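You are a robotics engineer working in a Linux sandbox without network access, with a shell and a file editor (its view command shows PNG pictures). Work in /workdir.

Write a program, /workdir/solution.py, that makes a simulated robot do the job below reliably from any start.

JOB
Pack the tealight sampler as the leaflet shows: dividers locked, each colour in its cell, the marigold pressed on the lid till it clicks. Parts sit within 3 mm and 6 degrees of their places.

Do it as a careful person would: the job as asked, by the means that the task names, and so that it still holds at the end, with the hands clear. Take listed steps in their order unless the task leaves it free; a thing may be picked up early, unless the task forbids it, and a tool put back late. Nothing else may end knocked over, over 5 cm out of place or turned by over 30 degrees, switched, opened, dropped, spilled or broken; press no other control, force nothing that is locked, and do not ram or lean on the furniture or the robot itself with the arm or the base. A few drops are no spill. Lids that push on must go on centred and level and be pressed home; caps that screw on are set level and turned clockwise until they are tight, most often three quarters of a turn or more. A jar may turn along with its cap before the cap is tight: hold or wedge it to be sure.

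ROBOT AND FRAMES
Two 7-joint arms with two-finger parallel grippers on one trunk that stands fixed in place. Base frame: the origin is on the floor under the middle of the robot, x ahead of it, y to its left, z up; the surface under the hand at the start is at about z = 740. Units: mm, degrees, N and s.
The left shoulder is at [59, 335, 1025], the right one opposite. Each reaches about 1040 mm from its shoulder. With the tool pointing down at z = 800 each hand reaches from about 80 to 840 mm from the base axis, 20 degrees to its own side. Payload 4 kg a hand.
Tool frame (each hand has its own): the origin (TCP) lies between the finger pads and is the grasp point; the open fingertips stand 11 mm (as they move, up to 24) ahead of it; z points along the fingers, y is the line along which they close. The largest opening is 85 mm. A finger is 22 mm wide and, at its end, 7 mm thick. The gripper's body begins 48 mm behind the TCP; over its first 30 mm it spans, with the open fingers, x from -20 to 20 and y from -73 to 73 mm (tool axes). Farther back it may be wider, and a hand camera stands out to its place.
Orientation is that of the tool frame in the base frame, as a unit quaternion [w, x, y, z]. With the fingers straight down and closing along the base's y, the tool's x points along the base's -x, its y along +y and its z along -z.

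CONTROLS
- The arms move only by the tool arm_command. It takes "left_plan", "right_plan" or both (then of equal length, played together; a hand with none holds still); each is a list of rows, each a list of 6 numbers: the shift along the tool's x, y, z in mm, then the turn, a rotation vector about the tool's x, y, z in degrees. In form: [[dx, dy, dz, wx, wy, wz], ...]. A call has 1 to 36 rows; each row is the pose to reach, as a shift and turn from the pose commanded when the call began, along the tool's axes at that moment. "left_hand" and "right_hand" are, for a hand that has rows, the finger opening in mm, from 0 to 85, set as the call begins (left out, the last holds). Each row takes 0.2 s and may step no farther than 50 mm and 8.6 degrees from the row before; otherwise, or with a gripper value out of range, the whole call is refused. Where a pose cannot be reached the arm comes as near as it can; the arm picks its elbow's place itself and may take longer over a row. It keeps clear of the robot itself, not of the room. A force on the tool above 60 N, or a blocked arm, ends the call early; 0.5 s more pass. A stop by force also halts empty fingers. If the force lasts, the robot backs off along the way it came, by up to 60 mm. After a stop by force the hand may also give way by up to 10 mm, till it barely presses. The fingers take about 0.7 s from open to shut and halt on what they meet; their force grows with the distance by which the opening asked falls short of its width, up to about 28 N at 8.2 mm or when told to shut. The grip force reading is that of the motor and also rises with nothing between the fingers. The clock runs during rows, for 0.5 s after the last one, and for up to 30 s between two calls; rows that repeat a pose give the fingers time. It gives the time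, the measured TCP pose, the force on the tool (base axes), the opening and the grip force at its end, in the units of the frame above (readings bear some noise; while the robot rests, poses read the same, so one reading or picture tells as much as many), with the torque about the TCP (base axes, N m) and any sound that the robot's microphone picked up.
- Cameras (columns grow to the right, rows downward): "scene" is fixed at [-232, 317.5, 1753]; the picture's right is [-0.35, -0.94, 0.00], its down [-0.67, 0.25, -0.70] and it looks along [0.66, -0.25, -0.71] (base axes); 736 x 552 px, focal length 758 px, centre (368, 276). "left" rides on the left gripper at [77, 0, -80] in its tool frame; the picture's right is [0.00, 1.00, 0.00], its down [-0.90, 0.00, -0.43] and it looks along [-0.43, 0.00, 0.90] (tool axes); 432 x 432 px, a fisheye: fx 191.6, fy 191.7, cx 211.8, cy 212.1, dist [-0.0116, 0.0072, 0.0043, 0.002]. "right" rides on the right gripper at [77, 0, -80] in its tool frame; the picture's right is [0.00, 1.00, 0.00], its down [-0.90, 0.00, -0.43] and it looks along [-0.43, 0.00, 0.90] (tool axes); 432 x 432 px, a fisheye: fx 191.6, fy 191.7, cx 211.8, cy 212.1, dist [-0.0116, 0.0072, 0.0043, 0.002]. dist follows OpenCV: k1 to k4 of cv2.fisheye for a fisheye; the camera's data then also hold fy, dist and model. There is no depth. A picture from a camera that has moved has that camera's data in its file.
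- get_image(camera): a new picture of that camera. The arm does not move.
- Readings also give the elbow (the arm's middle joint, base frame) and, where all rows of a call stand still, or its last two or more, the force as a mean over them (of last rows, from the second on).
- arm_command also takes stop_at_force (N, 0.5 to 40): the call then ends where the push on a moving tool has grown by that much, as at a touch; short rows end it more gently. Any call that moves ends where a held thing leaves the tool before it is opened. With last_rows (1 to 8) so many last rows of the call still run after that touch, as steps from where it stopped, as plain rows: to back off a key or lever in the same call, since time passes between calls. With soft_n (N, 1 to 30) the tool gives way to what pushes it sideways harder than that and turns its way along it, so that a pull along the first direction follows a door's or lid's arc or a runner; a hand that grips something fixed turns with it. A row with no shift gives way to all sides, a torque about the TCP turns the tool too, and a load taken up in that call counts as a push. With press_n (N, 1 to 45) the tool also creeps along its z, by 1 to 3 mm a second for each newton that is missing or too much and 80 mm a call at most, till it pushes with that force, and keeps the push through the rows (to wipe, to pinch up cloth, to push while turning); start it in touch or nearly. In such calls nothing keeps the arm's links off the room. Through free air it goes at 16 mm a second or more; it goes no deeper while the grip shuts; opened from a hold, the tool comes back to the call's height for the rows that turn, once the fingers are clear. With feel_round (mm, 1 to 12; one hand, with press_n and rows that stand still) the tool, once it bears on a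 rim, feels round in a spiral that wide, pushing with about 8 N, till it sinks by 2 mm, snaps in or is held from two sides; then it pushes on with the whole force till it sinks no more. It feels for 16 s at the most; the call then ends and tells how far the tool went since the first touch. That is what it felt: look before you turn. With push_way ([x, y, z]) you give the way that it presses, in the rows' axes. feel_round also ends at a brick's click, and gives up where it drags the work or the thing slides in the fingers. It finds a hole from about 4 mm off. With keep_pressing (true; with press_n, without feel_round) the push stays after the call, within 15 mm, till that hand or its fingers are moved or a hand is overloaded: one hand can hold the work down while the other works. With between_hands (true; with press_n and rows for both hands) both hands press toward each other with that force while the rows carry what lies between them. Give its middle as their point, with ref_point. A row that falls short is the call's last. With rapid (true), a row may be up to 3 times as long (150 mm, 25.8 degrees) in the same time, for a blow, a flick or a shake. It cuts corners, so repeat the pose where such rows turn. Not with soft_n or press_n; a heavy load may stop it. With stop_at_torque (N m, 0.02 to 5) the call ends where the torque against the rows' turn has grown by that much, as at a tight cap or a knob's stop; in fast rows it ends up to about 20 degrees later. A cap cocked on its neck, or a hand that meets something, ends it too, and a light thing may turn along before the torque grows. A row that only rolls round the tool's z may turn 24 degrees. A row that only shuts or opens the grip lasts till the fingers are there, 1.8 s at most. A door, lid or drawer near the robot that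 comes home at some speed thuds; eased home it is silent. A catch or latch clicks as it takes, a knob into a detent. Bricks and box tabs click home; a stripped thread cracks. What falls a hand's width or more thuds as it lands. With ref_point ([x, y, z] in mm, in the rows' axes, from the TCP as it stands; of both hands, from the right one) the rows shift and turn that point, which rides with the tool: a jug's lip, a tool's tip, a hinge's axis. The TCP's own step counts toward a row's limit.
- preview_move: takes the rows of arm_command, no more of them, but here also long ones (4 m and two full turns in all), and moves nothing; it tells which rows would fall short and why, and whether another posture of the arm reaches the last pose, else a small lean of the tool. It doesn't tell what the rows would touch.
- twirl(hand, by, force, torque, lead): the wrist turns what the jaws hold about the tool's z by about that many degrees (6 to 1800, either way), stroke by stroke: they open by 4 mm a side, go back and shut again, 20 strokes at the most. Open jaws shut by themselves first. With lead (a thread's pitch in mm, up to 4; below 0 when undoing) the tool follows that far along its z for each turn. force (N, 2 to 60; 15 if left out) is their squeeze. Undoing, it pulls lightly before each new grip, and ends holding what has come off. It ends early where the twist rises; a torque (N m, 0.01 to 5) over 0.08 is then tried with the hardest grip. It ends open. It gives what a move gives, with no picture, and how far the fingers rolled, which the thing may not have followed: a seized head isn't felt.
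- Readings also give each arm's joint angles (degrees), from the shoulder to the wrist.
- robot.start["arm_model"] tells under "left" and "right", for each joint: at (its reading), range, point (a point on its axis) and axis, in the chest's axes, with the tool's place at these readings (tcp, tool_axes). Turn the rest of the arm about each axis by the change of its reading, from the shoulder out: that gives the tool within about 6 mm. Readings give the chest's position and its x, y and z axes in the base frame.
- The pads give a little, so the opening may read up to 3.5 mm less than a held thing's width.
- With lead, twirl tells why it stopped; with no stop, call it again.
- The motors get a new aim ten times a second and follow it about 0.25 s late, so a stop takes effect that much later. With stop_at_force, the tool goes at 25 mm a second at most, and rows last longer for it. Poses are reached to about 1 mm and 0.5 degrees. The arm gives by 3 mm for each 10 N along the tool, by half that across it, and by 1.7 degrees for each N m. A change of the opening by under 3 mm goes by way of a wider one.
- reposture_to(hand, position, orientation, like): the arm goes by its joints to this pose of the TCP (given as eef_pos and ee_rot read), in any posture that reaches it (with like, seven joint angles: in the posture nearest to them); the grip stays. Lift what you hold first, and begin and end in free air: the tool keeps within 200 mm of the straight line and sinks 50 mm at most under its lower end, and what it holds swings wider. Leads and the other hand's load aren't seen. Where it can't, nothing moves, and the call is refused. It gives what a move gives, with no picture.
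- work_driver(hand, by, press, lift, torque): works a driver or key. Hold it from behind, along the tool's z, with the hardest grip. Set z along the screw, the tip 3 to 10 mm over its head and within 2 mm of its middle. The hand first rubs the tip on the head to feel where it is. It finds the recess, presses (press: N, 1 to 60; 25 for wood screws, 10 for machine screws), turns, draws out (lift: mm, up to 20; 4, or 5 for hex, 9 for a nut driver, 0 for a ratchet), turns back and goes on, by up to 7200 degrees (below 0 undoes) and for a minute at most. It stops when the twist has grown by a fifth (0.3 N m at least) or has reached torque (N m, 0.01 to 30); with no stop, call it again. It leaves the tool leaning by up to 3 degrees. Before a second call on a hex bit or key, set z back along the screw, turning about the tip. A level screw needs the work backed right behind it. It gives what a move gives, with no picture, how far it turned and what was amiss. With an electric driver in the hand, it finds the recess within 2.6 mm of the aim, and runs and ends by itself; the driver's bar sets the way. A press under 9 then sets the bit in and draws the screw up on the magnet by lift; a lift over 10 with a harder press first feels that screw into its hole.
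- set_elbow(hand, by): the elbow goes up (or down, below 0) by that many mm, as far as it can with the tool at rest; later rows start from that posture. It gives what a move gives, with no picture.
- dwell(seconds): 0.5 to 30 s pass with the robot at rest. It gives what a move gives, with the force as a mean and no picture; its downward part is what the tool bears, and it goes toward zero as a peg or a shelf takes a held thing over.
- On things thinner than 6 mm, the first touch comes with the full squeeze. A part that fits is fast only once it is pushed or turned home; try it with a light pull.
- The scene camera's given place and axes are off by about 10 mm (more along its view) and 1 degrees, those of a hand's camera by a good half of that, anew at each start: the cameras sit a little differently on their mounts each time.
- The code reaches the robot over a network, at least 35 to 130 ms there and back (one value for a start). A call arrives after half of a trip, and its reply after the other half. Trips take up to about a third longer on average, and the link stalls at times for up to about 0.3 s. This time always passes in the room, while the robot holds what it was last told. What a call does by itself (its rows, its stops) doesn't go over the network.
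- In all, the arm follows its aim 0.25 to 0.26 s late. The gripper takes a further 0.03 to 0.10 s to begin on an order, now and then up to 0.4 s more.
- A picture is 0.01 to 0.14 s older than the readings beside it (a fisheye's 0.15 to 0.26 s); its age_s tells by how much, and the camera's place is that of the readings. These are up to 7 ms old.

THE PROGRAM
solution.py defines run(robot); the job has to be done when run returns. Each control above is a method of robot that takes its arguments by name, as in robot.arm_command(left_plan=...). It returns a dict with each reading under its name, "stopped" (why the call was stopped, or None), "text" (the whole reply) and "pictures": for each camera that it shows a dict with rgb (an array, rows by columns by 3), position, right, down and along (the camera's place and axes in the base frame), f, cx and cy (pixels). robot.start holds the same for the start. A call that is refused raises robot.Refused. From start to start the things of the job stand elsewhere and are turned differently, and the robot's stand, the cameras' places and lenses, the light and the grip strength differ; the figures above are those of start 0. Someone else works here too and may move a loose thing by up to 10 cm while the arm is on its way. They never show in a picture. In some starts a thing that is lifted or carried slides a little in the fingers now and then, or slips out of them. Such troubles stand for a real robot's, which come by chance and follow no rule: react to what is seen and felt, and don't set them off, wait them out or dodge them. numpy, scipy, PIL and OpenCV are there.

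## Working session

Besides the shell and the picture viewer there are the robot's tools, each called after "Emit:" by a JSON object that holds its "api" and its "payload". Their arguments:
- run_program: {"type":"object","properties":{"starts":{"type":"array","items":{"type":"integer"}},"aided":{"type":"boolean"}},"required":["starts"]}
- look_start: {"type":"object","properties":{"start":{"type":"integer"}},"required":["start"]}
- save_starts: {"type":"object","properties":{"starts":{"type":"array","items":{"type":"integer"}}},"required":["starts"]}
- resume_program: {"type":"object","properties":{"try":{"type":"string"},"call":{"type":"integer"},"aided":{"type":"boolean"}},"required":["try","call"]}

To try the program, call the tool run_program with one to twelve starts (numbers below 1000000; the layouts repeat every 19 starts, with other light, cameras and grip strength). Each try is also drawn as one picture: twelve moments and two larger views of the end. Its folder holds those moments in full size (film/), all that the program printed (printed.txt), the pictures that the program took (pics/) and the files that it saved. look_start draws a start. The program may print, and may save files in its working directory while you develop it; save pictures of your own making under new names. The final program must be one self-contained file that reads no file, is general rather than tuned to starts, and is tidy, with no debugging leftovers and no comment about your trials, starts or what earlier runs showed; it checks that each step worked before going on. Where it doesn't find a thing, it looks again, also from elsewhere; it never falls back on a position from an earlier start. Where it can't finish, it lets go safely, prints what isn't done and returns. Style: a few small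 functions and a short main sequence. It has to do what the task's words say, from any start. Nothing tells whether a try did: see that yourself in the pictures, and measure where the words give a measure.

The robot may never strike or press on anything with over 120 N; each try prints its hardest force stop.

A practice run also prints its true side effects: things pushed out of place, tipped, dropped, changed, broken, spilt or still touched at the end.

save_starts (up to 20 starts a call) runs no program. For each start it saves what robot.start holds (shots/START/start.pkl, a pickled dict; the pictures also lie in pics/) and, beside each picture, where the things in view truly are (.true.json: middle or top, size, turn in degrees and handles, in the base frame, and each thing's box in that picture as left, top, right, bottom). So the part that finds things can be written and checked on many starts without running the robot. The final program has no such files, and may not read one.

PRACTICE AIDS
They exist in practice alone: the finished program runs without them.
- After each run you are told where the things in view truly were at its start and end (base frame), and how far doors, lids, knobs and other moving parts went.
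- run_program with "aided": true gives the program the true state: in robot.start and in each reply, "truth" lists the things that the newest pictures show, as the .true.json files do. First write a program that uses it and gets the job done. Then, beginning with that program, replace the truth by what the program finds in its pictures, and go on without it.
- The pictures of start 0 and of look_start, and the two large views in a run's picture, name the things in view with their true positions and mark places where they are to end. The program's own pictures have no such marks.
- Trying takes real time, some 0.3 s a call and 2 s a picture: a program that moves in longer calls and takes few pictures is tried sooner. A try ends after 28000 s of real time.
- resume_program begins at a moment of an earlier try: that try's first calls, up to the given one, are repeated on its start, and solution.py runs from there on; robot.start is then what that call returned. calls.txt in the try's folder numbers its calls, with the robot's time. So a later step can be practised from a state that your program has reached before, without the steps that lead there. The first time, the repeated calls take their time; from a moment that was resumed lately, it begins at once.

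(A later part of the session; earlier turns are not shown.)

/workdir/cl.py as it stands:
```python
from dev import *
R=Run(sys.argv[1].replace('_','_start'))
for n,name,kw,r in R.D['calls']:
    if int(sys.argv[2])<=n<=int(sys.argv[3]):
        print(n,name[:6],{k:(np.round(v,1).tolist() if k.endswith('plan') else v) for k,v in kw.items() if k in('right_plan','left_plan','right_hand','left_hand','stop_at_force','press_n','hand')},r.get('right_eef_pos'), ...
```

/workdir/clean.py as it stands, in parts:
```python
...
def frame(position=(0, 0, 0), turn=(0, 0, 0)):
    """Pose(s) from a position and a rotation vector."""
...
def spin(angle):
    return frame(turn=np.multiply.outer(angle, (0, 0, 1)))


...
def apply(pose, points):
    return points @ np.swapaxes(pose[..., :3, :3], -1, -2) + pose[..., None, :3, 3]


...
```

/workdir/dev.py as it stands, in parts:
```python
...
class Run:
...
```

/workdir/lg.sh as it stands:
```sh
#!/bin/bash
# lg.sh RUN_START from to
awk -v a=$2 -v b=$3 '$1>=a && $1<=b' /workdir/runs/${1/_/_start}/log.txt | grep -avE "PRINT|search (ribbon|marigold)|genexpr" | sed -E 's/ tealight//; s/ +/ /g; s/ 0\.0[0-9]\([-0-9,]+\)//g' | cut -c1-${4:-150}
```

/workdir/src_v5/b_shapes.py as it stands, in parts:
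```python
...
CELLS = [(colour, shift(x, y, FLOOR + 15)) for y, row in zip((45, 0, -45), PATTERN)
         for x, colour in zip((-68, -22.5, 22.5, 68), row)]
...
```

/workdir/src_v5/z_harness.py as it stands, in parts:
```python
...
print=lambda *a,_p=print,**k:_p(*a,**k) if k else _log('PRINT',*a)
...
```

```bash
cd /workdir; ./lg.sh 040_88 335 458 | cut -c1-190 | grep -av "  search" | head -110; cat src/e_bench.py
```

```text
 336 622 touch 3 left 1.1 err [ 0.1 -0.8 -1. -0.2 -0. -0.2] gap 44.5 q [-12 56 6 69 47]
 343 643 sway 2.5 left -0.1 err [-1.8 0.3 0.1 -0.4 -0.1 0.3] gap 16.1
 344 646 FORCE [-6.0, 0.3, 12.6]
 344 646 sway 15 left -0.7 err [-0.5 -0.2 0.7 -0.2 -0.2 -0.1] gap 16.1
 350 658 STEP press_marigold
 354 665 PICK marigold
 354 665 plan lean -5 skew 0 span 427 effort 0.0
 356 667 fit pick marig q0.96 [ 415 -509 755 0 0] d [0.5 1.2] 
 356 667 plan lean -5 skew 0 span 427 effort 0.0
 358 670 fit measure_disc marig q0.96 [ 414 -509 755 0 0] d [-0.1 -0. ] 
 358 670 plan lean -5 skew 0 span 427 effort 0.0
 360 673 touch 3 left -1.2 err [ 0.7 -0.6 1.2 0.1 -0.1 0.1] gap 56.5 q [ 0 111 2 35 14]
 364 679 fit still_there lid q0.99 [ 513 -357 770 3 0] d [-0.3 0.1 0.1] 
 366 682 touch 3 left 2.5 stopped err [ 0.7 0.7 -2.6 -0.3 -0.1 -0.2] gap 40.8 q [-2 85 1 54 -9]
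 367 688 sway 2.5 left 0.4 err [ 0.2 -1.3 -0.4 0.4 0. -0.1] gap 40.8
 369 695 sway 4 left 0.1 err [-0.2 -0.3 -0.1 -0.2 -0. 0. ] gap 40.8
 371 702 sway 8 left -0.2 err [0.5 0.1 0.2 0.3 0. 0.1] gap 40.8
 372 703 FORCE [-0.4, 0.6, 9.0]
 372 703 TROUBLE the marigold did not click [ 0 47 -2 85 0 53 -9]
 375 710 touch 3 left -0.2 stopped err [ 1. 0.5 0.1 0.1 0.2 -0.1] gap 40.8 q [ 3 85 -7 50 -37]
 392 745 search rose
 392 745 search lavender
 392 745 search mint
 396 754 PICK marigold
 396 754 plan lean 0 skew 0 span 529 effort 0.0
 398 758 fit pick marig q0.99 [ 570 -200 755 0 0] d [-0.2 0.3] 
 398 758 plan lean 0 skew 0 span 529 effort 0.0
 400 760 fit measure_disc marig q0.98 [ 569 -200 755 0 0] d [-0.2 0.2] 
 400 760 plan lean 0 skew 0 span 529 effort 0.0
 402 763 touch 3 left -0.1 err [ 0.8 -1. 0.1 0.2 0.2 -0. ] gap 56.3 q [ 5 89 -6 43 -20]
 406 768 fit still_there lid q0.99 [ 513 -356 770 3 0] d [-0.2 0.3 0. ] 
 408 771 touch 3 left 1.5 stopped err [ 0.7 0.7 -1.5 0. 0.5 -0.1] gap 41.0 q [ 4 92 -4 44 -5]
 409 778 sway 2.5 left 0.5 err [-0.7 -0.9 -0.5 -0. -0.1 -0.3] gap 41.0
 411 785 sway 4 left 0.3 err [-0.2 -0.4 -0.3 0.2 -0.2 0. ] gap 41.0
 413 792 FORCE [-1.8, -0.5, 8.1]
 413 792 sway 8 left -0.1 err [ 0.8 -0. 0.1 0.1 0.1 0.1] gap 41.0
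 414 793 FORCE [-0.6, 0.7, 8.8]
 414 793 TROUBLE the marigold did not click [ 4 44 4 91 -4 45 -6]
 417 799 touch 3 left -0.2 stopped err [-0.1 0.4 0.2 -0.1 0. 0.3] gap 41.0 q [ 10 90 -10 44 -36]
 434 834 search rose
 434 834 search lavender
 434 834 search mint
 438 843 PICK marigold
 438 843 plan lean 0 skew 0 span 526 effort 0.0
 440 846 fit pick marig q0.98 [ 568 -199 755 0 0] d [-0.3 -0.5] 
 440 846 plan lean 0 skew 0 span 528 effort 0.0
 442 849 fit measure_disc marig q0.97 [ 568 -199 755 0 0] d [-0. 0.1] 
 442 849 plan lean 0 skew 0 span 528 effort 0.0
 444 852 touch 3 left -0.6 err [ 0.4 1.3 0.6 0.1 -0. 0.2] gap 56.2 q [ 19 90 -20 45 -8]
 448 857 fit still_there lid q0.99 [ 513 -355 770 4 0] d [0.1 0.1 0. ] 
 450 860 HEARD snap 
 450 860 touch 3 left 0.4 stopped err [ 0.6 -0.2 -0.4 0.1 0.1 -0. ] gap 39.9 q [ 17 92 -17 46 6]
 453 863 STEP measure_box
 458 872 NOTE cpu 69 {'t_arm': 1322, 't_rep': 6, 't_get': 197, 't_set': 41, 't_dwe': 5}


# ---------------------------------------------------------------- the bench

CARRY_HEIGHT = 797.0
LEAFLET_LEAN, LEAFLET_HEIGHT = np.radians(25), 290.0
BENCH_END = 615.0  # along the mat from its middle; a wall stands just beyond
LEVEL_SLACK, FREE_SLACK = (6, 6, 0, 0, 0, 3), (5, 5, 4, 4, 4, 3)


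def vantage(target, tools, distance):
    """Tool poses, turned as given, whose camera looks on a target from about straight above."""
    angle = np.clip(np.arcsin(tools[..., 2, 0]), np.radians(-10), np.radians(17))
    sight = np.stack([-np.sin(angle), 0 * angle, np.cos(angle)], -1)
    return frame(target[:3, 3] - tools[..., :3, 3]) @ tools @ frame(-CAMERA - distance * sight)


class Bench:
    """What is known to lie where, and moves of the right hand that keep clear of it."""

    def __init__(self, robot):
        self.robot, self.hand, self.helper = robot, Hand(robot, "right"), Hand(robot, "left")
        self.mat = self.leaflet = self.tray = self.lid = None
        self.racks, self.loose, self.locked, self.failed_grasps = [], [], [], []
        self.served, self.filled, self.closed = set(), {}, False

    def obstacles(self, *left_out):
        things = [self.tray, self.lid, *self.racks, *self.loose]
        return [thing for thing in things if thing and thing not in left_out]

    def leaflet_gap(self, points):
        """How far points lie before or beside the leaflet, which leans back from its foot."""
        x, y, z = np.moveaxis(apply(inv(self.leaflet.pose), points), -1, 0)
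        return np.maximum(z * np.sin(LEAFLET_LEAN) - y * np.cos(LEAFLET_LEAN) - 8,
                          np.abs(x) - self.leaflet.shape.length / 2 - 30)

    def end_gap(self, points):
        return BENCH_END - apply(inv(self.mat.pose), points)[..., 0]

    def open_ground(self, points, *others):
        """Which points lie on or by the mat, and not on the given things."""
        local = apply(inv(self.mat.pose), points)
        free = (np.abs(local[..., 0]) < 650) & (np.abs(local[..., 1] - 50) < 290) & (self.leaflet_gap(points) > 0)
        for thing in filter(None, others):
            free &= thing.outside(points) > 10
        return free

    def effort(self, poses, opening, obstacles):
        """A cost of tool poses: for the arm's strain, tight spots, far turns and earlier failures."""
        points = apply(poses, hand_points(opening))
        gaps = np.min([thing.distance(points) for thing in obstacles]
                      + [self.leaflet_gap(points), self.end_gap(points)], axis=-1)
        turning = 1 - poses[..., :3, 0] @ self.hand.pose[:3, 0]
        repeats = sum((norm(poses[..., :3, 3] - failed[:3, 3], axis=-1) < 15)
                      & (norm(poses[..., :3, :3] - failed[:3, :3], axis=(-1, -2)) < 0.6) for failed in self.failed_grasps)
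        return strain(poses) + (((8 - gaps).clip(0) / 4) ** 2).sum(0) + 0.3 * turning + repeats

    def cleared(self, poses):
        """The poses, kept over the bench and raised until hand and load pass over everything."""
        overhang = self.end_gap(apply(poses, self.hand.points())).min(-1).clip(None, 0)
        poses = frame(np.multiply.outer(overhang, self.mat.pose[:3, 0])) @ poses
        points = apply(poses, self.hand.points())
        x, y, _ = np.moveaxis(apply(inv(self.leaflet.pose), points), -1, 0)
        beside = (np.abs(x) - self.leaflet.shape.length / 2 - 35).clip(0)
        roof = TABLE_TOP + np.minimum((y + 20) / np.tan(LEAFLET_LEAN), LEAFLET_HEIGHT - 6 * beside)
        rise = (np.maximum(roof, CARRY_HEIGHT) - points[..., 2]).max(-1).clip(0)
        return within_reach(frame(np.multiply.outer(rise, (0, 0, 1))) @ poses)

    def travel(self, goal, opening=None):
        """Goes up, over by the joints and down to a pose."""
        hand = self.hand
        if hand.stuck or hand.angles[1] < 0 or abs(hand.angles[2]) > 100:
            hand.follow([self.cleared(hand.pose)])
            hand.straighten()
        elif abs(hand.angles[2]) > 20:
            hand.raise_elbow()
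        start, end = self.cleared(np.array([hand.pose, goal]))
        count = int(max(norm(end[:3, 3] - start[:3, 3]) / 28, norm(as_row(inv(start) @ end)[3:]) / 5)) + 2
        shares = (1 - np.cos(np.linspace(0, np.pi, count + 1))) / 2
        path = tool_pose(joints(start) + shares[:, None] * (joints(end) - joints(start)))
        path[:, 2, 3] = start[2, 3] + shares * (end[2, 3] - start[2, 3])
        hand.follow([*self.cleared(path), goal, goal], opening=opening)
        hand.check_arrival(goal)

    def adjust(self, goal):
        """Goes to a pose: straight if it is close by, else by way of free air."""
        if not close_by(self.hand.pose, goal, 15, 10):
            self.travel(goal)
        self.hand.settle(goal)

    def look_from(self, pose):
        self.travel(self.cleared(pose), None if self.hand.load else 85)
        return self.hand.look()

    def look_at(self, target, distance, heading=0.0, lean=0.0):
        """A view of a target; heading counts from the way from the shoulder to it."""
        leans = np.arange(-40, 55, 5)
        wanted = vantage(target, pointing_down(bearing(target[:3, 3] - SHOULDER) + heading, leans), distance)
        poses = self.cleared(wanted)
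        shifted = norm(poses[:, :3, 3] - wanted[:, :3, 3], axis=1)
        return self.look_from(poses[np.argmin(strain(poses) + ((leans - lean) / 15) ** 2 + (shifted / 40) ** 2)])

    def look_aside(self, target, distance, offset):
        """A view of a target from an offset along its y axis, with the hand turned so that it stays in the picture."""
        heading = (bearing(target[:, 1]) - bearing(target[:3, 3] - SHOULDER)) % 180 - 90
        return self.look_at(level(target @ shift(y=offset), target[2, 3]), distance, heading)

    def overview(self):
        """Views of the whole mat and its surroundings."""
        spots = [self.mat.pose @ shift(x, 20) for x in (-380, -125, 125, 380)]
        if apart(spots[-1], self.hand.pose) < apart(spots[0], self.hand.pose):
            spots.reverse()
        across = bearing(self.mat.pose[:, 1])
        return [self.look_at(spot, 340, across - bearing(spot[:3, 3] - SHOULDER), 15) for spot in spots]


# ---------------------------------------------------------------- finding things

def facing_away(pose):
    """The pose or its half turn, whichever has its y axis pointing away from the robot."""
    return pose if pose[:2, 1] @ (pose[:3, 3] - SHOULDER)[:2] > 0 else pose @ spin(180)


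def find_mat(bench):
    hand = bench.hand
    views = [View(bench.robot.start["pictures"]["right"], hand.pose, hand.opening, hand.lens)]
    for turn in (-35, 10, 55, None):
        (contrast, pose), = search(MAT, views, shift(550, -200, MAT_TOP), 450)
        pose, quality = fit(MAT, pose, views, (10, 10, 0, 0, 0, 3))
        if contrast > 0.12 and quality > 0.3:
            bench.mat = Thing(MAT, facing_away(pose))
            bench.leaflet = Thing(replace(LEAFLET, length=900), level(bench.mat.pose @ shift(y=200), TABLE_TOP))
            return
        if turn is not None:
            hand.reposture(shift(*SHOULDER) @ spin(turn) @ shift(430, 0, 50) @ pointing_down(0, 20))
            views = views[1:] + [hand.look()]
    raise Trouble("the mat was not found")


def find_leaflet(bench, views):
    """Narrows the room kept free for the leaflet down to where its foot shows."""
    (contrast, pose), = search(LEAFLET, views, level(bench.mat.pose @ shift(y=290), TABLE_TOP), 200,
                               lambda points: apply(inv(bench.mat.pose), points)[..., 1] > 215)
    if contrast > 0.09:
        bench.leaflet = Thing(LEAFLET, pose if pose[:3, 1] @ bench.mat.pose[:3, 1] > 0 else pose @ spin(180))


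def find_lid(bench, views, middle, reach):
    contrast, pose = max((search(RIBBON, views, level(middle, ground + LID.height), reach, bench.open_ground)[0]
                          for ground in np.linspace(MAT_TOP, TRAY_TOP, 3)), key=lambda match: match[0])
    if contrast < 0.08:
        raise Trouble("the lid was not found")
    bench.lid = bench.lid or Thing(LID, pose)
    bench.lid.pose = pose if pose[:3, 0] @ bench.lid.pose[:3, 0] > 0 else pose @ spin(180)


def find_tray(bench, views, middle, reach):
    (contrast, pose), = search(TRAY, views, level(middle, TRAY_TOP - 4), reach,
                               lambda points: bench.open_ground(points, bench.lid))
    if contrast < 0.07:
        raise Trouble("the tray was not found")
    bench.tray = bench.tray or Thing(TRAY, pose)
    bench.tray.pose = level(pose if pose[:3, 0] @ bench.tray.pose[:3, 0] > 0 else pose @ spin(180), TRAY_TOP)


def find_dividers(bench, views):
    def allowed(points):
        inner = bench.mat.outside(points) < -30
        return inner & np.all([thing.outside(points) > 28 for thing in bench.obstacles()], axis=0)

    bench.racks, bench.loose = [], []
    for shape, (rack, rows) in RACKS.items():
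        (contrast, pose), = search(shape, views, level(bench.mat.pose, MAT_TOP + 13), 400, allowed, rows=rows)
        if contrast < 0.05:
            raise Trouble(f"the {shape.name}s were not found")
        bench.racks.append(Thing(rack, level(pose, MAT_TOP + rack.height)))
        bench.loose += [Thing(shape, level(pose, MAT_TOP + 20) @ shift(y=row)) for row in rows]


def mat_edge(bench, pose):
    """How far a spot lies beyond the mat's nearest edge, and the bearing out over that edge."""
    local = (inv(bench.mat.pose) @ pose)[:2, 3]
    past = np.abs(local) - (MAT.length / 2, MAT.width / 2)
    return past.max(), bearing(bench.mat.pose[:, past.argmax()] * local[past.argmax()])


def resting(bench, shape, pose):
    """How a disc lies at this spot: on the lid, the mat or the table, or leaning on the mat's edge."""
    (beyond, outward), radius = mat_edge(bench, pose), shape.length / 2
    if bench.lid.beside(pose) < 0:
        return level(pose, bench.lid.pose[2, 3] + shape.height)
    if not 0 < beyond < radius:
        return level(pose, shape.height + (MAT_TOP if beyond <= 0 else TABLE_TOP))
    slope = np.arcsin(MAT.height / (radius + beyond))
    top = TABLE_TOP + radius * np.sin(slope) + shape.height * np.cos(slope)
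    return shift(*pose[:2, 3], top) @ spin(outward) @ pitch(np.degrees(slope))


def find_discs(bench, views, middle, reach):
    """Renews what is known of the tealights and the marigold round a place, but for those on the tray."""
    def in_sight(thing):
        return (apart(thing.pose, middle) < reach - 5 and (thing.shape is MARIGOLD or bench.tray.beside(thing.pose) > 10)
                and any(view.sees(thing.corners()).all() for view in views))

    bench.loose = [thing for thing in bench.loose if not (thing.shape.disc and in_sight(thing))]
    for shape, least in [(colour, 0.13) for colour in TEALIGHTS] + [(MARIGOLD, 0.06)]:
        known = [thing for thing in bench.loose if thing.shape is shape]
        known += [bench.tray] * (shape is not MARIGOLD)
        known += [Thing(replace(RIBBON, length=210, width=30), bench.lid.pose)] * (shape is LAVENDER)
        for contrast, pose in search(BLOOM if shape is MARIGOLD else shape, views, level(middle, MAT_TOP + 6), reach,
                                     lambda points: bench.open_ground(points, *known), count=6):
            if contrast > least:
                bench.loose.append(Thing(shape, resting(bench, shape, pose)))


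def calibrate(bench):
    """Finds how the camera really sits on the hand, from views of the tray's rim."""
    find_tray(bench, [bench.look_at(bench.tray.pose, 260)], bench.tray.pose, 150)
    views = [bench.look_at(bench.tray.pose, *stance) for stance in
             ((250, -80, 15), (160, -80, -20), (150, -10, 0), (160, 75, 30), (190, 80, -25))]
    pose = bench.tray.pose
    for _ in range(3):
        pose, quality = fit(TRAY, level(pose, TRAY_TOP), views, (20, 20, 1, 0, 0, 5), (16, 12, 8, 5, 3, 2, 2), calibrate=True)
    if quality < 0.65:
        bench.hand.lens[:] = 0
        raise Trouble("the views of the tray do not agree")
    bench.tray.pose = pose


def survey(bench):
    views = bench.overview()
    find_leaflet(bench, views)
    find_lid(bench, views, bench.mat.pose, 600)
    find_tray(bench, views, bench.mat.pose, 400)
    calibrate(bench)
    bench.mat.pose = fit(MAT, bench.mat.pose, views, (10, 10, 0, 0, 0, 3))[0]
    find_dividers(bench, views)
    find_discs(bench, views, bench.mat.pose, 680)


def measure_tray(bench):
    """Measures the tray anew, and seeks it if it was moved. Gives the view of it."""
    for heading in (0, 40, -40):
        view = bench.look_at(bench.tray.pose, 190, heading)
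        pose, quality = fit(TRAY, bench.tray.pose, [view], LEVEL_SLACK)
        if quality > 0.7 and apart(pose, bench.tray.pose) < 10:
            bench.tray.pose = pose
            return view
        find_tray(bench, [bench.look_at(bench.tray.pose, 280, heading)], bench.tray.pose, 150)
    raise Trouble("the tray could not be measured")


def read_cells(bench):
    """Notes the tealights that sit in their cells. One that lies otherwise on the tray counts as loose."""
    view, tray = measure_tray(bench), bench.tray
    bench.filled = {}
    bench.loose = [thing for thing in bench.loose if thing.shape not in TEALIGHTS or tray.beside(thing.pose) > 10]
    for colour in TEALIGHTS:
        matches = search(colour, [view], level(tray.pose, TRAY_TOP - 3), 130, lambda points: tray.outside(points) < 10, count=5)
        for pose in [pose for contrast, pose in matches if contrast > 0.12]:
            index = np.argmin([apart(pose, tray.pose @ cell) for _, cell in CELLS])
            place = tray.pose @ CELLS[index][1]
            if CELLS[index][0] is colour and apart(pose, place) < 7 and (
                    index in bench.served or fit(colour, place, [view], (3, 3, 0, 0, 0, 0))[1] > 0.75):
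                bench.filled[index] = fit(replace(colour, edges=(0,), detail=None), place, [view], (3, 3, 0, 0, 0, 0))[0]
            else:
                bench.loose.append(Thing(colour, level(pose, TRAY_TOP + 12)))
    bench.served.update(bench.filled)


def measure_disc(bench, thing, views):
    """A disc's pose and the fit's quality. One that does not lie plainly flat is tried in many ways."""
    shape = thing.shape
    flat, quality = fit(shape, thing.pose, views, (5, 5, 0, 0, 0, 0))
    beyond, outward = mat_edge(bench, flat)
    if quality > 0.72 and tilt(flat) < 1 and not -5 < beyond < shape.length / 2 + 5:
        return flat, quality
    spot = shift(*flat[:2, 3], shape.height) @ spin(outward)
    starts = [shift(z=MAT_TOP - 2) @ spot @ pitch(slope) for slope in (0, 14, 26)] + [shift(z=TABLE_TOP) @ spot]
    if quality < 0.6:
        starts += [shift(z=TRAY_TOP) @ spot] + [shift(z=MAT_TOP + 10) @ spot @ spin(way) @ pitch(25) for way in (0, 90, 180, 270)]
    pose, quality = best_fit(shape, starts, views, (5, 5, 5, 10, 10, 0))
    pose = level(pose) if tilt(pose) < 7 else pose
    lowest = Thing(shape, pose).corners()[:, 2].min()
    sinking = min((lowest - ground for ground in (TABLE_TOP, MAT_TOP)), key=abs)
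    return shift(z=-sinking * (lowest < MAT_TOP + 4)) @ pose, quality


def measure_tumbled(bench, thing):
    """The middle of a tealight that may lie any way round, with z towards its wick."""
    shape, near = thing.shape, level(thing.pose, TRAY_TOP)
    others = [other for other in bench.loose if other.shape is shape and other is not thing]
    others += [Thing(shape, pose) for index, pose in bench.filled.items() if CELLS[index][0] is shape]
    views = [bench.look_at(near @ spin(way) @ shift(70), 140) for way in (0, 90, 180, 270)]
    middle, quality = fit_blots(shape, near, views, others)
    if quality < 0.4:
        raise Trouble(f"the {shape.name} is not where it was")
    outward = middle[:3, 3] - bench.tray.pose[:3, 3]
    if middle[:3, 2] @ (outward / norm(outward) + (0, 0, 3)) < 0:
        middle = middle @ roll(180)
    view = bench.look_aside(middle @ roll(90), 120, 100)
    return middle if shows_wick(shape, middle @ shift(z=shape.height / 2), view) else middle @ roll(180)


def measure(bench, thing, views):
    """Refines the pose of a thing that lies on the bench."""
    if thing.shape.disc:
        pose, quality = measure_disc(bench, thing, views)
    elif thing.shape is LID:
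        starts = [thing.pose @ shift(x, 0, z) for x in (0, -12, 12) for z in (0, -14, 14)]
        pose, quality = best_fit(LID, starts, views, FREE_SLACK)
    else:
        pose, quality = fit(thing.shape, thing.pose, views, LEVEL_SLACK)
    if quality < 0.5:
        raise Trouble(f"the {thing.shape.name} is not where it was")
    thing.pose = pose


def measure_load(hand, view):
    """Notes if the load has slid in the fingers. Tells whether it shows plainly."""
    load, view = hand.load, View(view.picture, view.tool, view.opening, view.lens)
    expected = view.tool @ load.pose
    reach = 56 if load.shape in RACKS else 7
    starts = [view.tool @ shift(x) @ load.pose for x in range(-reach, reach + 1, 7)]
    pose, quality = best_fit(load.shape, starts, [view], GRIPS[load.shape].play)
    if quality > 0.6 and (load.shape is LID or apart(pose, expected) > 2):
        load.pose = inv(view.tool) @ pose
    return quality > 0.6


def still_there(thing, view):
    pose, quality = fit(thing.shape, thing.pose, [view], (1, 1, 0, 0, 0, 0.3), (4, 3, 2))
    return quality > 0.5 and apart(pose, thing.pose) < 1.6


def find_stud(bench):
    """The stud's foot in the lid's frame: of its two possible corners, the one that shows brass."""
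    darkness = []
    for corner in (STUD, -STUD):
        spot = bench.lid.pose @ shift(*corner[:2], 3)
        patch = plan_view([bench.look_at(spot, 140)], level_grid(spot, 9, 0.5), blue)
        darkness.append(1 - ndimage.gaussian_filter(patch, 3)[14:23, 14:23].min() / np.percentile(patch, 80))
    return (STUD, -STUD)[np.argmax(darkness)]


def match_divider(bench, shape, near, distance, reach):
    """Looks for a stray divider from above and from both sides. Gives it and the view from above."""
    near, tray = level(near, TRAY_TOP), bench.tray.pose
    views = [bench.look_aside(near, distance, side * distance) for side in (0, -0.4, 0.4)]
    known = [thing for thing in bench.loose if thing.shape is shape]
    known += [Thing(shape, tray @ slot) for locked, slot in bench.locked if locked is shape]
    known += [Thing(WALL, tray @ side) for side in SIDES]

    def stray(thing):
        ends = apply(thing.middle(), np.outer((-0.5, 0.5), (shape.length, 0, 0)))
        offsets = [apply(inv(other.middle()), ends) for other in known]
        return ends[:, 2].mean() > MAT_TOP - 9 and all(
            norm(offset[:, 1:], axis=1).max() > 5 or abs(offset[:, 0].mean()) > shape.length for offset in offsets)

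    matches, slack = [(0, None)], (8, 5, 6, 8, 6, 3)
    for form in (shape, LYING[shape]):
        for contrast, pose in search(form, views[:1], near, reach, count=3,
                                     allowed=lambda points: np.min([thing.outside(points) for thing in known], axis=0) > 3):
            sight = (pose[:3, 3] - views[0].eye) / (pose[2, 3] - views[0].eye[2])
            starts = [frame(sight * (form.height - drop)) @ pose @ pitch(slope) for drop in (18, 8, -2) for slope in (0, -10, 10)]
            pose = best_fit(form, starts, views, slack)[0]
            pose, quality = best_fit(form, [pose @ roll(angle) for angle in (0, -20, 20)], views, slack)
            if quality > 0.5 and stray(Thing(form, pose)):
                pose, quality = best_fit(form, [pose @ shift(x) for x in range(-56, 57, 14)], views, slack)
                matches.append((quality + 2 * contrast, Thing(form, pose)))
    return max(matches, key=lambda match: match[0])[1], views[0]


def top_edge_up(shape, thing, view):
    """A found divider as one that stands, or as one that lies with its top edge towards +y."""
    pose = thing.pose
    if thing.shape is shape:
        slant = np.degrees(np.arcsin(pose[2, 1]))
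        return Thing(shape, pose @ roll(-slant * (abs(slant) < 20)))
    if abs(pose[2, 1]) > np.sin(np.radians(40)):
        return Thing(shape, pose @ spin(0 if pose[2, 1] > 0 else 180) @ inv(TOPPLED))
    spots = np.array(NOTCHES[shape])[:, None] + np.outer(np.arange(-3, 3.1, 0.5), (1, 0, 0))
    return Thing(thing.shape, min(pose @ spin((0, 180)), key=lambda turned: shape.tone(
        view.sample(view.project(apply(turned, spots)))).min(1).sum()))


def find_fallen(bench, shape, near):
    """Finds a divider that stands, leans or lies round a place."""
    for distance, reach in ((190, 120), (320, 260)):
        thing, view = match_divider(bench, shape, near, distance, reach)
        if thing:
            thing, view = match_divider(bench, shape, thing.pose, 165, 45)
        if thing:
            return top_edge_up(shape, thing, view)
    raise Trouble(f"the fallen {shape.name} was not found")
```

```bash
cd /workdir; python3 cl.py 040_88 362 376 | cut -c1-260; python3 cl.py 040_88 446 453 | cut -c1-260; python3 show.py 3 1.2 040_88:352,354,364,406,448,455; cat src/d_arm.py | sed -n 1,400p
```

```text
362 arm_co {'right_plan': [-1.6, -0.0, -17.9, -0.0, -0.0, 0.0]} [415.0, -510.1, 791.4] gap 40.8 F [0.2, 0.7, 0.6] 
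363 arm_co {'right_plan': [120.3, -218.0, -27.9, -0.3, 0.1, -2.6]} [571.3, -315.6, 808.1] gap 40.8 F [-0.5, -0.2, -0.3] 
364 get_im {} None gap None F None 
365 arm_co {'right_plan': [2.4, 0.6, -0.7, 0.2, 0.0, 0.1]} [574.0, -317.1, 808.3] gap 40.8 F [0.7, -0.5, -0.1] 
366 arm_co {'stop_at_force': 3, 'right_plan': [1.2, -0.2, 15.8, 0.1, 0.0, 0.0]} [574.5, -317.3, 797.1] gap 40.8 F [-1.0, -0.5, 0.1] stopped in row 7 (right hand): the force
367 arm_co {'press_n': 2.5, 'right_plan': [-0.9, -0.7, 0.1, 0.3, 0.1, 0.2]} [574.1, -315.2, 795.0] gap 40.8 F [-1.2, -1.4, 3.0] 
368 arm_co {'right_hand': 0.0, 'right_plan': [-0.0, -0.0, 0.0, 0.0, -0.0, 0.0]} [574.2, -315.1, 795.0] gap 40.8 F [-0.6, 0.5, 2.6] 
369 arm_co {'press_n': 4, 'right_plan': [-0.3, 1.4, 0.0, -0.4, -0.0, 0.1]} [573.5, -316.2, 794.7] gap 40.8 F [-0.5, 0.9, 4.0] 
370 arm_co {'right_hand': 0.0, 'right_plan': [0.0, 0.0, 0.0, -0.0, -0.0, -0.0]} [573.7, -316.2, 794.7] gap 40.8 F [-0.5, 1.1, 4.4] 
371 arm_co {'press_n': 8, 'right_plan': [0.1, 0.2, -0.0, 0.1, 0.0, -0.0]} [574.2, -316.7, 794.4] gap 40.8 F [0.0, 0.1, 7.6] 
372 arm_co {'right_hand': 0.0, 'right_plan': [-0.0, 0.0, 0.0, 0.0, -0.0, 0.0]} [574.3, -316.8, 794.4] gap 40.8 F [-0.4, 0.6, 9.0] 
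373 arm_co {'right_plan': [-20.1, -113.9, 9.2, 1.8, 0.0, 22.3]} [567.3, -201.0, 783.5] gap 40.8 F [0.1, 0.6, 0.7] 
374 dwell {} [567.3, -201.1, 783.7] gap 40.8 F [0.3, 0.1, 0.2] 
375 arm_co {'stop_at_force': 3, 'right_plan': [2.7, -0.7, 19.1, -0.1, -0.2, 0.1]} [569.2, -201.9, 772.2] gap 40.8 F [0.0, -0.1, 0.4] stopped in row 8 (right hand): the force
376 arm_co {'right_hand': 52.0, 'right_plan': [0.0, 0.0, 0.0, -0.0, -0.0, -0.0]} [568.9, -201.4, 772.3] gap 51.4 F [-0.5, 0.3, 0.4] 
446 arm_co {'right_plan': [-0.0, -0.0, -18.0, -0.0, 0.0, 0.0]} [568.9, -200.2, 791.9] gap 39.9 F [0.3, -0.3, -0.7] 
447 arm_co {'right_plan': [24.7, 110.3, -17.6, -0.1, -0.0, -3.7]} [572.6, -312.8, 809.0] gap 39.9 F [-0.1, -0.2, -0.3] 
448 get_im {} None gap None F None 
449 arm_co {'right_plan': [0.3, 0.0, 0.2, -0.0, 0.0, -0.0]} [573.1, -311.9, 807.8] gap 39.9 F [-0.4, -0.4, -0.6] 
450 arm_co {'stop_at_force': 3, 'right_plan': [0.1, 0.4, 15.7, -0.0, -0.0, 0.0]} [574.0, -312.8, 794.9] gap 39.9 F [0.3, 0.4, 0.0] stopped in row 7 (right hand): the force
451 arm_co {'right_hand': 52.0, 'right_plan': [0.0, 0.0, 0.0, -0.0, -0.0, -0.0]} [574.1, -312.8, 794.9] gap 52.0 F [0.3, -0.1, 0.1] 
452 arm_co {'right_hand': 52.0, 'right_plan': [0.0, 0.0, 0.0, 0.0, -0.0, -0.0]} [574.0, -312.8, 794.9] gap 52.0 F [-0.7, 0.0, -0.1] 
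453 arm_co {'right_plan': [0.0, -0.0, -22.5, 0.0, -0.0, -0.0]} [573.2, -313.4, 817.1] gap 52.0 F [-0.1, -0.3, -0.3] 

# ---------------------------------------------------------------- the arm

SHOULDER, LEFT_SHOULDER = np.array([60.0, -330.0, 1025.0]), np.array([60.0, 335.0, 1025.0])
UPPER_ARM, FOREARM, WRIST_TO_TCP = 421.0, 314.5, 309.5
NEAREST, FARTHEST = 255.0, 728.0
OUT_OF_REACH = 1000.0


def pointing_down(heading, lean=0.0):
    """A tool whose camera side faces the heading and whose fingers lean that way by lean."""
    return spin(heading) @ pitch(-lean) @ roll(180)


def wrist(pose):
    return pose[..., :3, 3] - WRIST_TO_TCP * pose[..., :3, 2] - SHOULDER


def joints(pose):
    """The six angles that bring the tool to a pose with the elbow straight up."""
    reach = wrist(pose)
    span = np.clip(norm(reach, axis=-1), 150, UPPER_ARM + FOREARM - 0.01)
    elbow = np.degrees(np.arccos((span ** 2 - UPPER_ARM ** 2 - FOREARM ** 2) / (2 * UPPER_ARM * FOREARM)))
    lift = np.degrees(np.arccos(reach[..., 2] / norm(reach, axis=-1))
                      - np.arccos((span ** 2 + UPPER_ARM ** 2 - FOREARM ** 2) / (2 * UPPER_ARM * span)))
    rest = pitch(-lift - elbow) @ spin(-bearing(reach)) @ pose @ spin(180)
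    bend = np.degrees(np.arccos(np.clip(rest[..., 2, 2], -1, 1)))
    turn = bearing(rest[..., 2, :2] * (-1, 1))
    return np.stack([bearing(reach), lift, elbow, bearing(rest[..., 2]), bend, turn], -1)


def tool_pose(angles):
    pan, lift, elbow, twist, bend, turn = angles.T
    return (shift(*SHOULDER) @ spin(pan) @ pitch(lift) @ shift(z=UPPER_ARM) @ pitch(elbow) @ shift(z=FOREARM)
            @ spin(twist) @ pitch(bend) @ spin(turn - 180) @ shift(z=WRIST_TO_TCP))


def strain(pose):
    """Nought for an easy pose, growing towards the arm's limits, OUT_OF_REACH or more past them."""
    span = norm(wrist(pose), axis=-1)
    pan, lift, _, twist, bend, turn = np.moveaxis(joints(pose), -1, 0)
    used = np.array([1 + (span - FARTHEST) / 40, 1 + (NEAREST - span) / 50, (pan - 68) / 18, (20 - lift) / 20,
                     (32 - bend) / 20, (bend - 95) / 18, (np.abs(twist) - 60) / 80, (np.abs(turn) - 70) / 75]).clip(0)
    return (used ** 2 + OUT_OF_REACH * (used > 1.001)).sum(0)


def within_reach(poses):
    """The poses, shifted on the level until the wrist can get there."""
    reach = wrist(poses)
    out = norm(reach[..., :2], axis=-1)
    limits = [np.sqrt(np.maximum(span ** 2 - reach[..., 2] ** 2, 1)) for span in (NEAREST, FARTHEST)]
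    return frame(reach * (1, 1, 0) * (np.clip(out, *limits) / out - 1)[..., None]) @ poses


def hand_points(opening):
    """Points on the hand's skin, in the tool frame."""
    tip, half = fingertip(opening), opening / 2
    rings = np.array([(11, half, tip), (11, half + 7, tip), (11, half + 9, tip - 12), (11, half + 12, tip - 25),
                      (14, half + 30, tip - 45), (20, half + 31, -48), (38, 40, -78), (42, 42, -160), (45, 45, -300)])
    camera = [CAMERA + (x, y, z) for x in (-20, 22) for y in (-22, 22) for z in (-20, 18)]
    return np.vstack([rings * (x, y, 1) for x in (-1, 0, 1) for y in (-1, 1)] + camera)


def in_steps(poses, step):
    """A path through the poses, from the second on, in steps that one row may take."""
    path = []
    for start, end in zip(poses, poses[1:]):
        row = as_row(inv(start) @ end)
        count = int(max(norm(row[:3]) / step, norm(row[3:]) / 8)) + 1
        path += [start @ frame(row[:3] * k / count, row[3:] * k / count) for k in range(1, count + 1)]
    return path


class Hand:
    """One hand. pose is where it reads, aim where it is without the joints' play.

    load is the thing it holds, posed in the tool frame; lost is a load that has left the fingers;
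    heard is the last sound.
    """

    def __init__(self, robot, side):
        self.robot, self.side, self.lens = robot, side, np.zeros(7)
        self.load, self.lost, self.heard, self.stuck = None, None, "", False
        self.note(robot.start)

    def note(self, reply, wanted=None):
        turn = Rotation.from_quat(np.roll(reply[self.side + "_ee_rot"], -1)).as_rotvec(degrees=True)
        self.pose = self.aim = frame(reply[self.side + "_eef_pos"], turn)
        self.opening, self.angles = reply[self.side + "_finger_gap"], reply[self.side + "_joint angles"]
        self.stopped, self.heard = reply.get("stopped") or "", reply.get("heard") or self.heard
        if wanted is not None and not self.stopped and close_by(wanted, self.pose, 2, 0.6):
            error = as_row(inv(wanted) @ self.pose)
            self.aim = wanted @ frame(0.4 * error[:3], 0.4 * error[3:])
        if self.load and (self.opening < 0.5 * GRIPS[self.load.shape].width or "left the tool" in self.stopped):
            self.lost, self.load = Thing(self.load.shape, self.pose @ self.load.pose), None
            raise Trouble(f"the {self.lost.shape.name} left the fingers")

    def follow(self, poses, step=45, opening=None, **options):
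        path = in_steps([self.aim, *poses], step)
        if opening is not None:
            options[self.side + "_hand"] = float(opening)
        for first in range(0, len(path), 36):
            part = path[first:first + 36]
            options[self.side + "_plan"] = [as_row(inv(self.aim) @ pose).tolist() for pose in part]
            self.note(self.robot.arm_command(**options), part[-1])
            if self.stopped:
                break

    def settle(self, pose, step=10):
        self.follow([pose, pose], step)
        self.check_arrival(pose)

    def check_arrival(self, pose):
        if not self.stopped and not close_by(self.pose, pose, 3, 1):
            self.note(self.robot.dwell(seconds=1), pose)
        self.stuck = not self.stopped and not close_by(self.pose, pose, 12, 3)
        if self.stopped or self.stuck:
            raise Trouble("the arm did not get where it was sent")

    def touch(self, pose, beyond=0, force=4):
        """Creeps down to a pose or beyond it, but stops on what it meets. Gives the height left."""
        self.follow([shift(z=-beyond) @ pose], step=2.5, stop_at_force=force)
        return self.pose[2, 3] - pose[2, 3]

    def press(self, force, path, **options):
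        """Presses straight down while the tool follows a level path."""
        self.follow(path, press_n=force, push_way=(-self.aim[2, :3]).tolist(), **options)

    def set_fingers(self, opening):
        self.follow([self.aim] * 2, opening=opening)

    def reposture(self, pose):
        """Goes to a pose by the joints, ending with the elbow up."""
        own_shoulder = shift(*(SHOULDER - LEFT_SHOULDER) * (self.side == "left"))
        pan, lift, elbow, twist, bend, turn = joints(own_shoulder @ pose).tolist()
        self.note(self.robot.reposture_to(
            hand=self.side, position=pose[:3, 3].tolist(), like=[pan, lift, 0, elbow, -twist, bend, -turn],
            orientation=np.roll(Rotation.from_matrix(pose[:3, :3]).as_quat(), 1).tolist()), pose)

    def raise_elbow(self):
        self.note(self.robot.set_elbow(hand=self.side, by=200), self.aim)

    def straighten(self):
        """Takes an easy posture high above the bench."""
        self.reposture(shift(*SHOULDER) @ spin(bearing(self.pose[:3, 3] - SHOULDER)) @ shift(400, 0, 40)
                       @ pointing_down(0))

    def look(self):
        picture = self.robot.get_image(camera=self.side)["pictures"][self.side]
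        return View(picture, self.pose, self.opening, self.lens, self.load)

    def points(self):
        return np.vstack([hand_points(self.opening)] + ([self.load.corners()] if self.load else []))


def park(helper):
    """Swings the left hand round its shoulder, away from the bench."""
    start = helper.pose
    arm = start[:3, 3] - LEFT_SHOULDER
    shares = np.linspace(0, 1, 21)[1:]
    radii = np.interp(shares, (0, 0.4), (norm(arm[:2]), 340))
    heights = np.interp(shares, (0, 0.3), (arm[2], 50))
    helper.follow([shift(*LEFT_SHOULDER) @ spin(bearing(arm) + share * (70 - bearing(arm))) @ shift(radius, 0, height)
                   @ spin(-bearing(arm)) @ shift(*-start[:3, 3]) @ start
                   for share, radius, height in zip(shares, radii, heights)])
```

View /workdir/m.png

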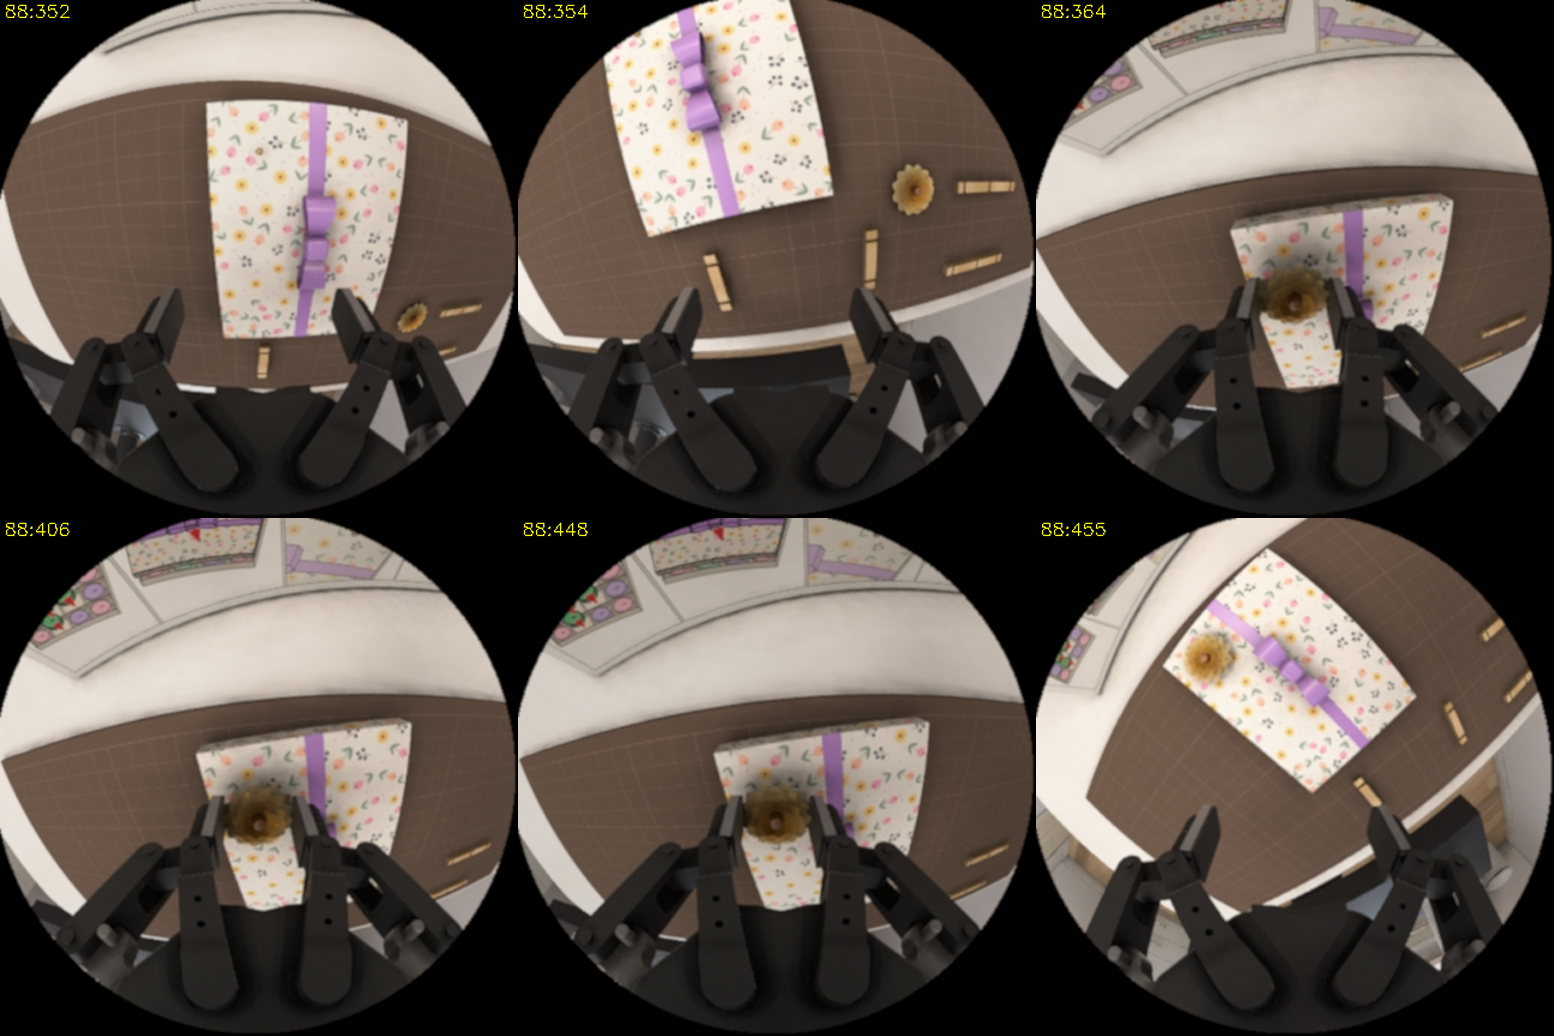

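```bash
cd /workdir; cat > acc2.py <<'E'
from dev import *
from scipy.optimize import least_squares
C=np.array([c[:3,3] for _,c in CELLS])[:,:2].copy();C[abs(C[:,0])>50,0]=np.sign(C[abs(C[:,0])>50,0])*67.5
def local(tr):
    T=[t for t in tr if t['name']=='sampler tray'];D=[t for t in tr if 'divider' in t['name']]
    if not T or len(D)<5: return None
    T0=frame(T[0]['centre'])@spin(T[0]['yaw'])
    pts=np.array([t['centre'] for t in T+D],float);L=apply(inv(T0),pts)[:,:2];nom=np.round(L/22.5)*22.5
    dy=np.mean([(t['yaw']-T[0]['yaw']+45)%90-45 for t in T+D])
    T1=T0@frame([*(L-nom).mean(0),0])@spin(dy)
    P=np.array([t['centre'] for t in tr if 'tealight' in t['name']],float);Q=apply(inv(T1),P)
    return {k:(q[:2]) for k,q in enumerate(Q) if abs(q[0])<90 and abs(q[1])<65 and abs(q[2])<4}
E0=[];E1=[]
for d in sorted(glob.glob(f'runs/{sys.argv[1]}_start*')):
    R=Run(d.split('/')[1]);ns=sorted(R.V)
    lid=[int(l.split()[0]) for l in open(d+'/log.txt') if 'STEP close_lid' in l][0]
    a=local(R.V[max(n for n in ns if n<=lid)]['truth']);b=local(R.V[ns[-1]]['truth'])
    if not a or not b: print(d,'none');continue
    e=lambda p:p-C[np.argmin(norm(C-p,axis=1))]
    E0+=[e(p) for p in a.values()];E1+=[e(p) for p in b.values()]
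    print(d[-3:],'before lid',np.sort([norm(e(p)) for p in a.values()])[::-1][:4].round(1),'end',np.sort([norm(e(p)) for p in b.values()])[::-1][:4].round(1),'moved',np.round(max(norm(a[k]-b[k]) for k in a if k in b),1), 'nudges',sum('touch 2 ' in l for l in open(d+'/log.txt')))
for E in (E0,E1):
    E=np.array(E);print(E.std(0),np.percentile(norm(E,axis=1),(50,75,90,95,100)))
E
python3 acc2.py 040; sed -n 1,200p src/b_shapes.py
```

```text
t87 before lid [2.1 1.7 1.6 1.4] end [2.4 1.8 1.8 1.4] moved 1.3 nudges 6
t88 before lid [2.5 2.1 2.1 1.5] end [2.3 1.8 1.8 1.2] moved 1.2 nudges 2
t89 before lid [1.8 1.5 1.4 1.2] end [1.8 1.3 1.3 1.2] moved 1.4 nudges 1
t90 before lid [2.3 2.1 1.8 1.6] end [2.6 2.6 1.9 1.8] moved 0.7 nudges 4
t91 before lid [2.6 1.7 1.6 1.1] end [2.2 2.1 1.8 1.4] moved 0.5 nudges 2
t92 before lid [2.8 1.7 1.3 1.3] end [2.4 2.  1.9 1.7] moved 0.9 nudges 2
t93 before lid [1.7 1.4 1.4 1.3] end [2.  1.5 1.1 1. ] moved 1.0 nudges 4
t94 before lid [2.  1.9 1.7 1.6] end [2.5 2.  1.7 1.3] moved 1.2 nudges 1
t95 before lid [3.7 1.8 1.5 1.5] end [3.2 2.1 1.9 1.7] moved 1.7 nudges 3
t96 before lid [2.3 2.2 1.5 1.3] end [2.2 2.1 1.9 1.2] moved 1.0 nudges 0
t97 before lid [2.7 2.7 1.5 1.5] end [2.3 1.9 1.6 1.3] moved 1.1 nudges 1
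t98 before lid [2.3 1.8 1.4 1.3] end [1.2 1.1 0.9 0.9] moved 1.3 nudges 2
[0.96 0.98] [1.17 1.55 2.08 2.32 3.65]
[0.91 0.98] [1.05 1.67 2.06 2.34 3.17]

# ---------------------------------------------------------------- the things of the job

def light(rgb):
    return rgb.mean(-1) / 255


def dark(rgb):
    return -light(rgb)


def blue(rgb):
    return rgb[..., 2] / 255


def white(rgb):
    return (rgb[..., 2] - 0.7 * rgb[..., 0]) / 130


def kraft(rgb):
    return (rgb[..., 0] - rgb[..., 2]) / 160


def cream(rgb):
    return np.maximum(rgb[..., 1] - 0.95 * rgb[..., 2], 0) / 80


def hue(angle, floor=0.0):
    """A tone that grows with the strength of one hue, whatever the exposure."""
    axes = spin(angle)[:2, :2]

    def tone(rgb):
        colour = np.log((rgb[..., ::2] + 10) / (rgb[..., 1:2] + 10)) @ axes
        return np.clip(colour[..., 0] - 1.3 * np.abs(colour[..., 1]) - floor, 0, 0.7)
    return tone


@dataclass(frozen=True)
class Shape:
    """An upright box or disc whose tone is higher than that around it."""
    name: str
    length: float
    width: float
    height: float
    tone: Callable
    disc: bool = False
    edges: tuple = (0,)  # depths under the top face at which a side that faces the camera shows edges
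    detail: "Shape" = None  # a further outline that lies in the same frame
    near_side: bool = False  # only the side that faces the camera shows an edge

    def outline(self):
        """Points round the top face and their outward normals."""
        if self.disc:
            normals = spin(np.arange(0, 360, 7.5))[:, :3, 0]
            return normals * self.length / 2, normals
        half = np.array([self.length, self.width, 0]) / 2
        counts = (35, 5, 35, 5) if self.height and self.width < 20 else (20, 20, 20, 20)
        normals = np.repeat([[0, 1, 0], [1, 0, 0], [0, -1, 0], [-1, 0, 0]], counts, axis=0)
        along = np.concatenate([np.linspace(-1, 1, count) for count in counts])[:, None] * np.abs(normals[:, [1, 0, 2]])
        return normals * half + along * np.maximum(half - 4, 0), normals

    def outside(self, points):
        """How far points, given in the thing's own frame, lie beyond its outline."""
        if self.disc:
            return np.hypot(points[..., 0], points[..., 1]) - self.length / 2
        return np.maximum(np.abs(points[..., 0]) - self.length / 2,
                          np.abs(points[..., 1]) - self.width / 2)


MAT = Shape("mat", 780, 358, 8, dark)
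LEAFLET = Shape("leaflet's foot", 420, 5, 0, dark)
TRAY = Shape("tray", 187.5, 136.6, 20.7, cream, edges=(0, 20.7))
RIBBON = Shape("ribbon", 193.6, 12, 0, hue(56))
LID = Shape("lid", 193.6, 142.6, 15, light, edges=(0, 15), detail=RIBBON)
LONG = Shape("long divider", 182.4, 2, 16, kraft, edges=(0, 16))
SHORT = Shape("short divider", 131.4, 2, 16, white, edges=(0, 16))
WAX = Shape("wax", 37.5, 37.5, 15, light, disc=True, near_side=True)
ROSE, LAVENDER, MINT = TEALIGHTS = [
    Shape(f"{name} tealight", 38.4, 38.4, 15, hue(angle), disc=True, edges=(15,), detail=WAX)
    for name, angle in (("rose", 10), ("lavender", 56), ("mint", -138))]
MARIGOLD = Shape("marigold", 42, 42, 7, kraft, disc=True)
BLOOM = replace(MARIGOLD, tone=hue(-70, 0.3))
BOW = Shape("bow", 70, 22, 18, light)
TUMBLED = Shape("tumbled tealight", 38.4, 38.4, 15, light, disc=True)
WALL = Shape("tray's wall", 187.5, 2, 20.7, light)

# A divider on its side has its top edge towards +y; TOPPLED is its frame in that of the standing one.
LYING = {shape: replace(shape, name=f"fallen {shape.name}", width=16, height=2, edges=(0,))
         for shape in (LONG, SHORT)}
TOPPLED = shift(z=-8) @ roll(90) @ shift(z=1)
NOTCHES = {LONG: [(x, 5, 0) for x in (-45, 0, 45)], SHORT: [(x, -5, 0) for x in (-22.5, 22.5)]}
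RACKS = {SHORT: (Shape("rack", 96, 110, 9, light), (-42, 0, 42)),
         LONG: (Shape("rack", 140, 64, 9, light), (-20, 20))}

# Places of the things' top faces in the tray's frame, as the leaflet shows them.
TRAY_TOP = MAT_TOP + TRAY.height
FLOOR = -18.0
SLOTS = {LONG: [shift(0, y, FLOOR + 16) for y in (22.5, -22.5)],
         SHORT: [shift(x, 0, FLOOR + 16) @ spin(90) for x in (0, -45, 45)]}
PATTERN = ((ROSE, LAVENDER, MINT, ROSE),
           (LAVENDER, MINT, MINT, LAVENDER),
           (ROSE, MINT, LAVENDER, ROSE))
CELLS = [(colour, shift(x, y, FLOOR + 15)) for y, row in zip((45, 0, -45), PATTERN)
         for x, colour in zip((-68, -22.5, 22.5, 68), row)]
SIDES = [shift(y=y) for y in (-67.3, 67.3)] + [shift(x) @ spin(90) for x in (-92.7, 92.7)]
LID_PLACE = shift(z=1.5)
STUD = np.array([62.0, 38.5, 0.0])


@dataclass(eq=False)
class Thing:
    shape: Shape
    pose: np.ndarray

    def outside(self, points):
        return self.shape.outside(apply(inv(self.pose), points))

    def beside(self, pose):
        return self.outside(pose[None, :3, 3])[0]

    def distance(self, points):
        """How far points lie beside the thing or above it."""
        local = apply(inv(self.pose), points)
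        return np.maximum(self.shape.outside(local), local[..., 2])

    def middle(self):
        return self.pose @ shift(z=-self.shape.height / 2)

    def corners(self):
        top = self.shape.outline()[0]
        return apply(self.pose, np.vstack([top, top - (0, 0, self.shape.height)]))
```

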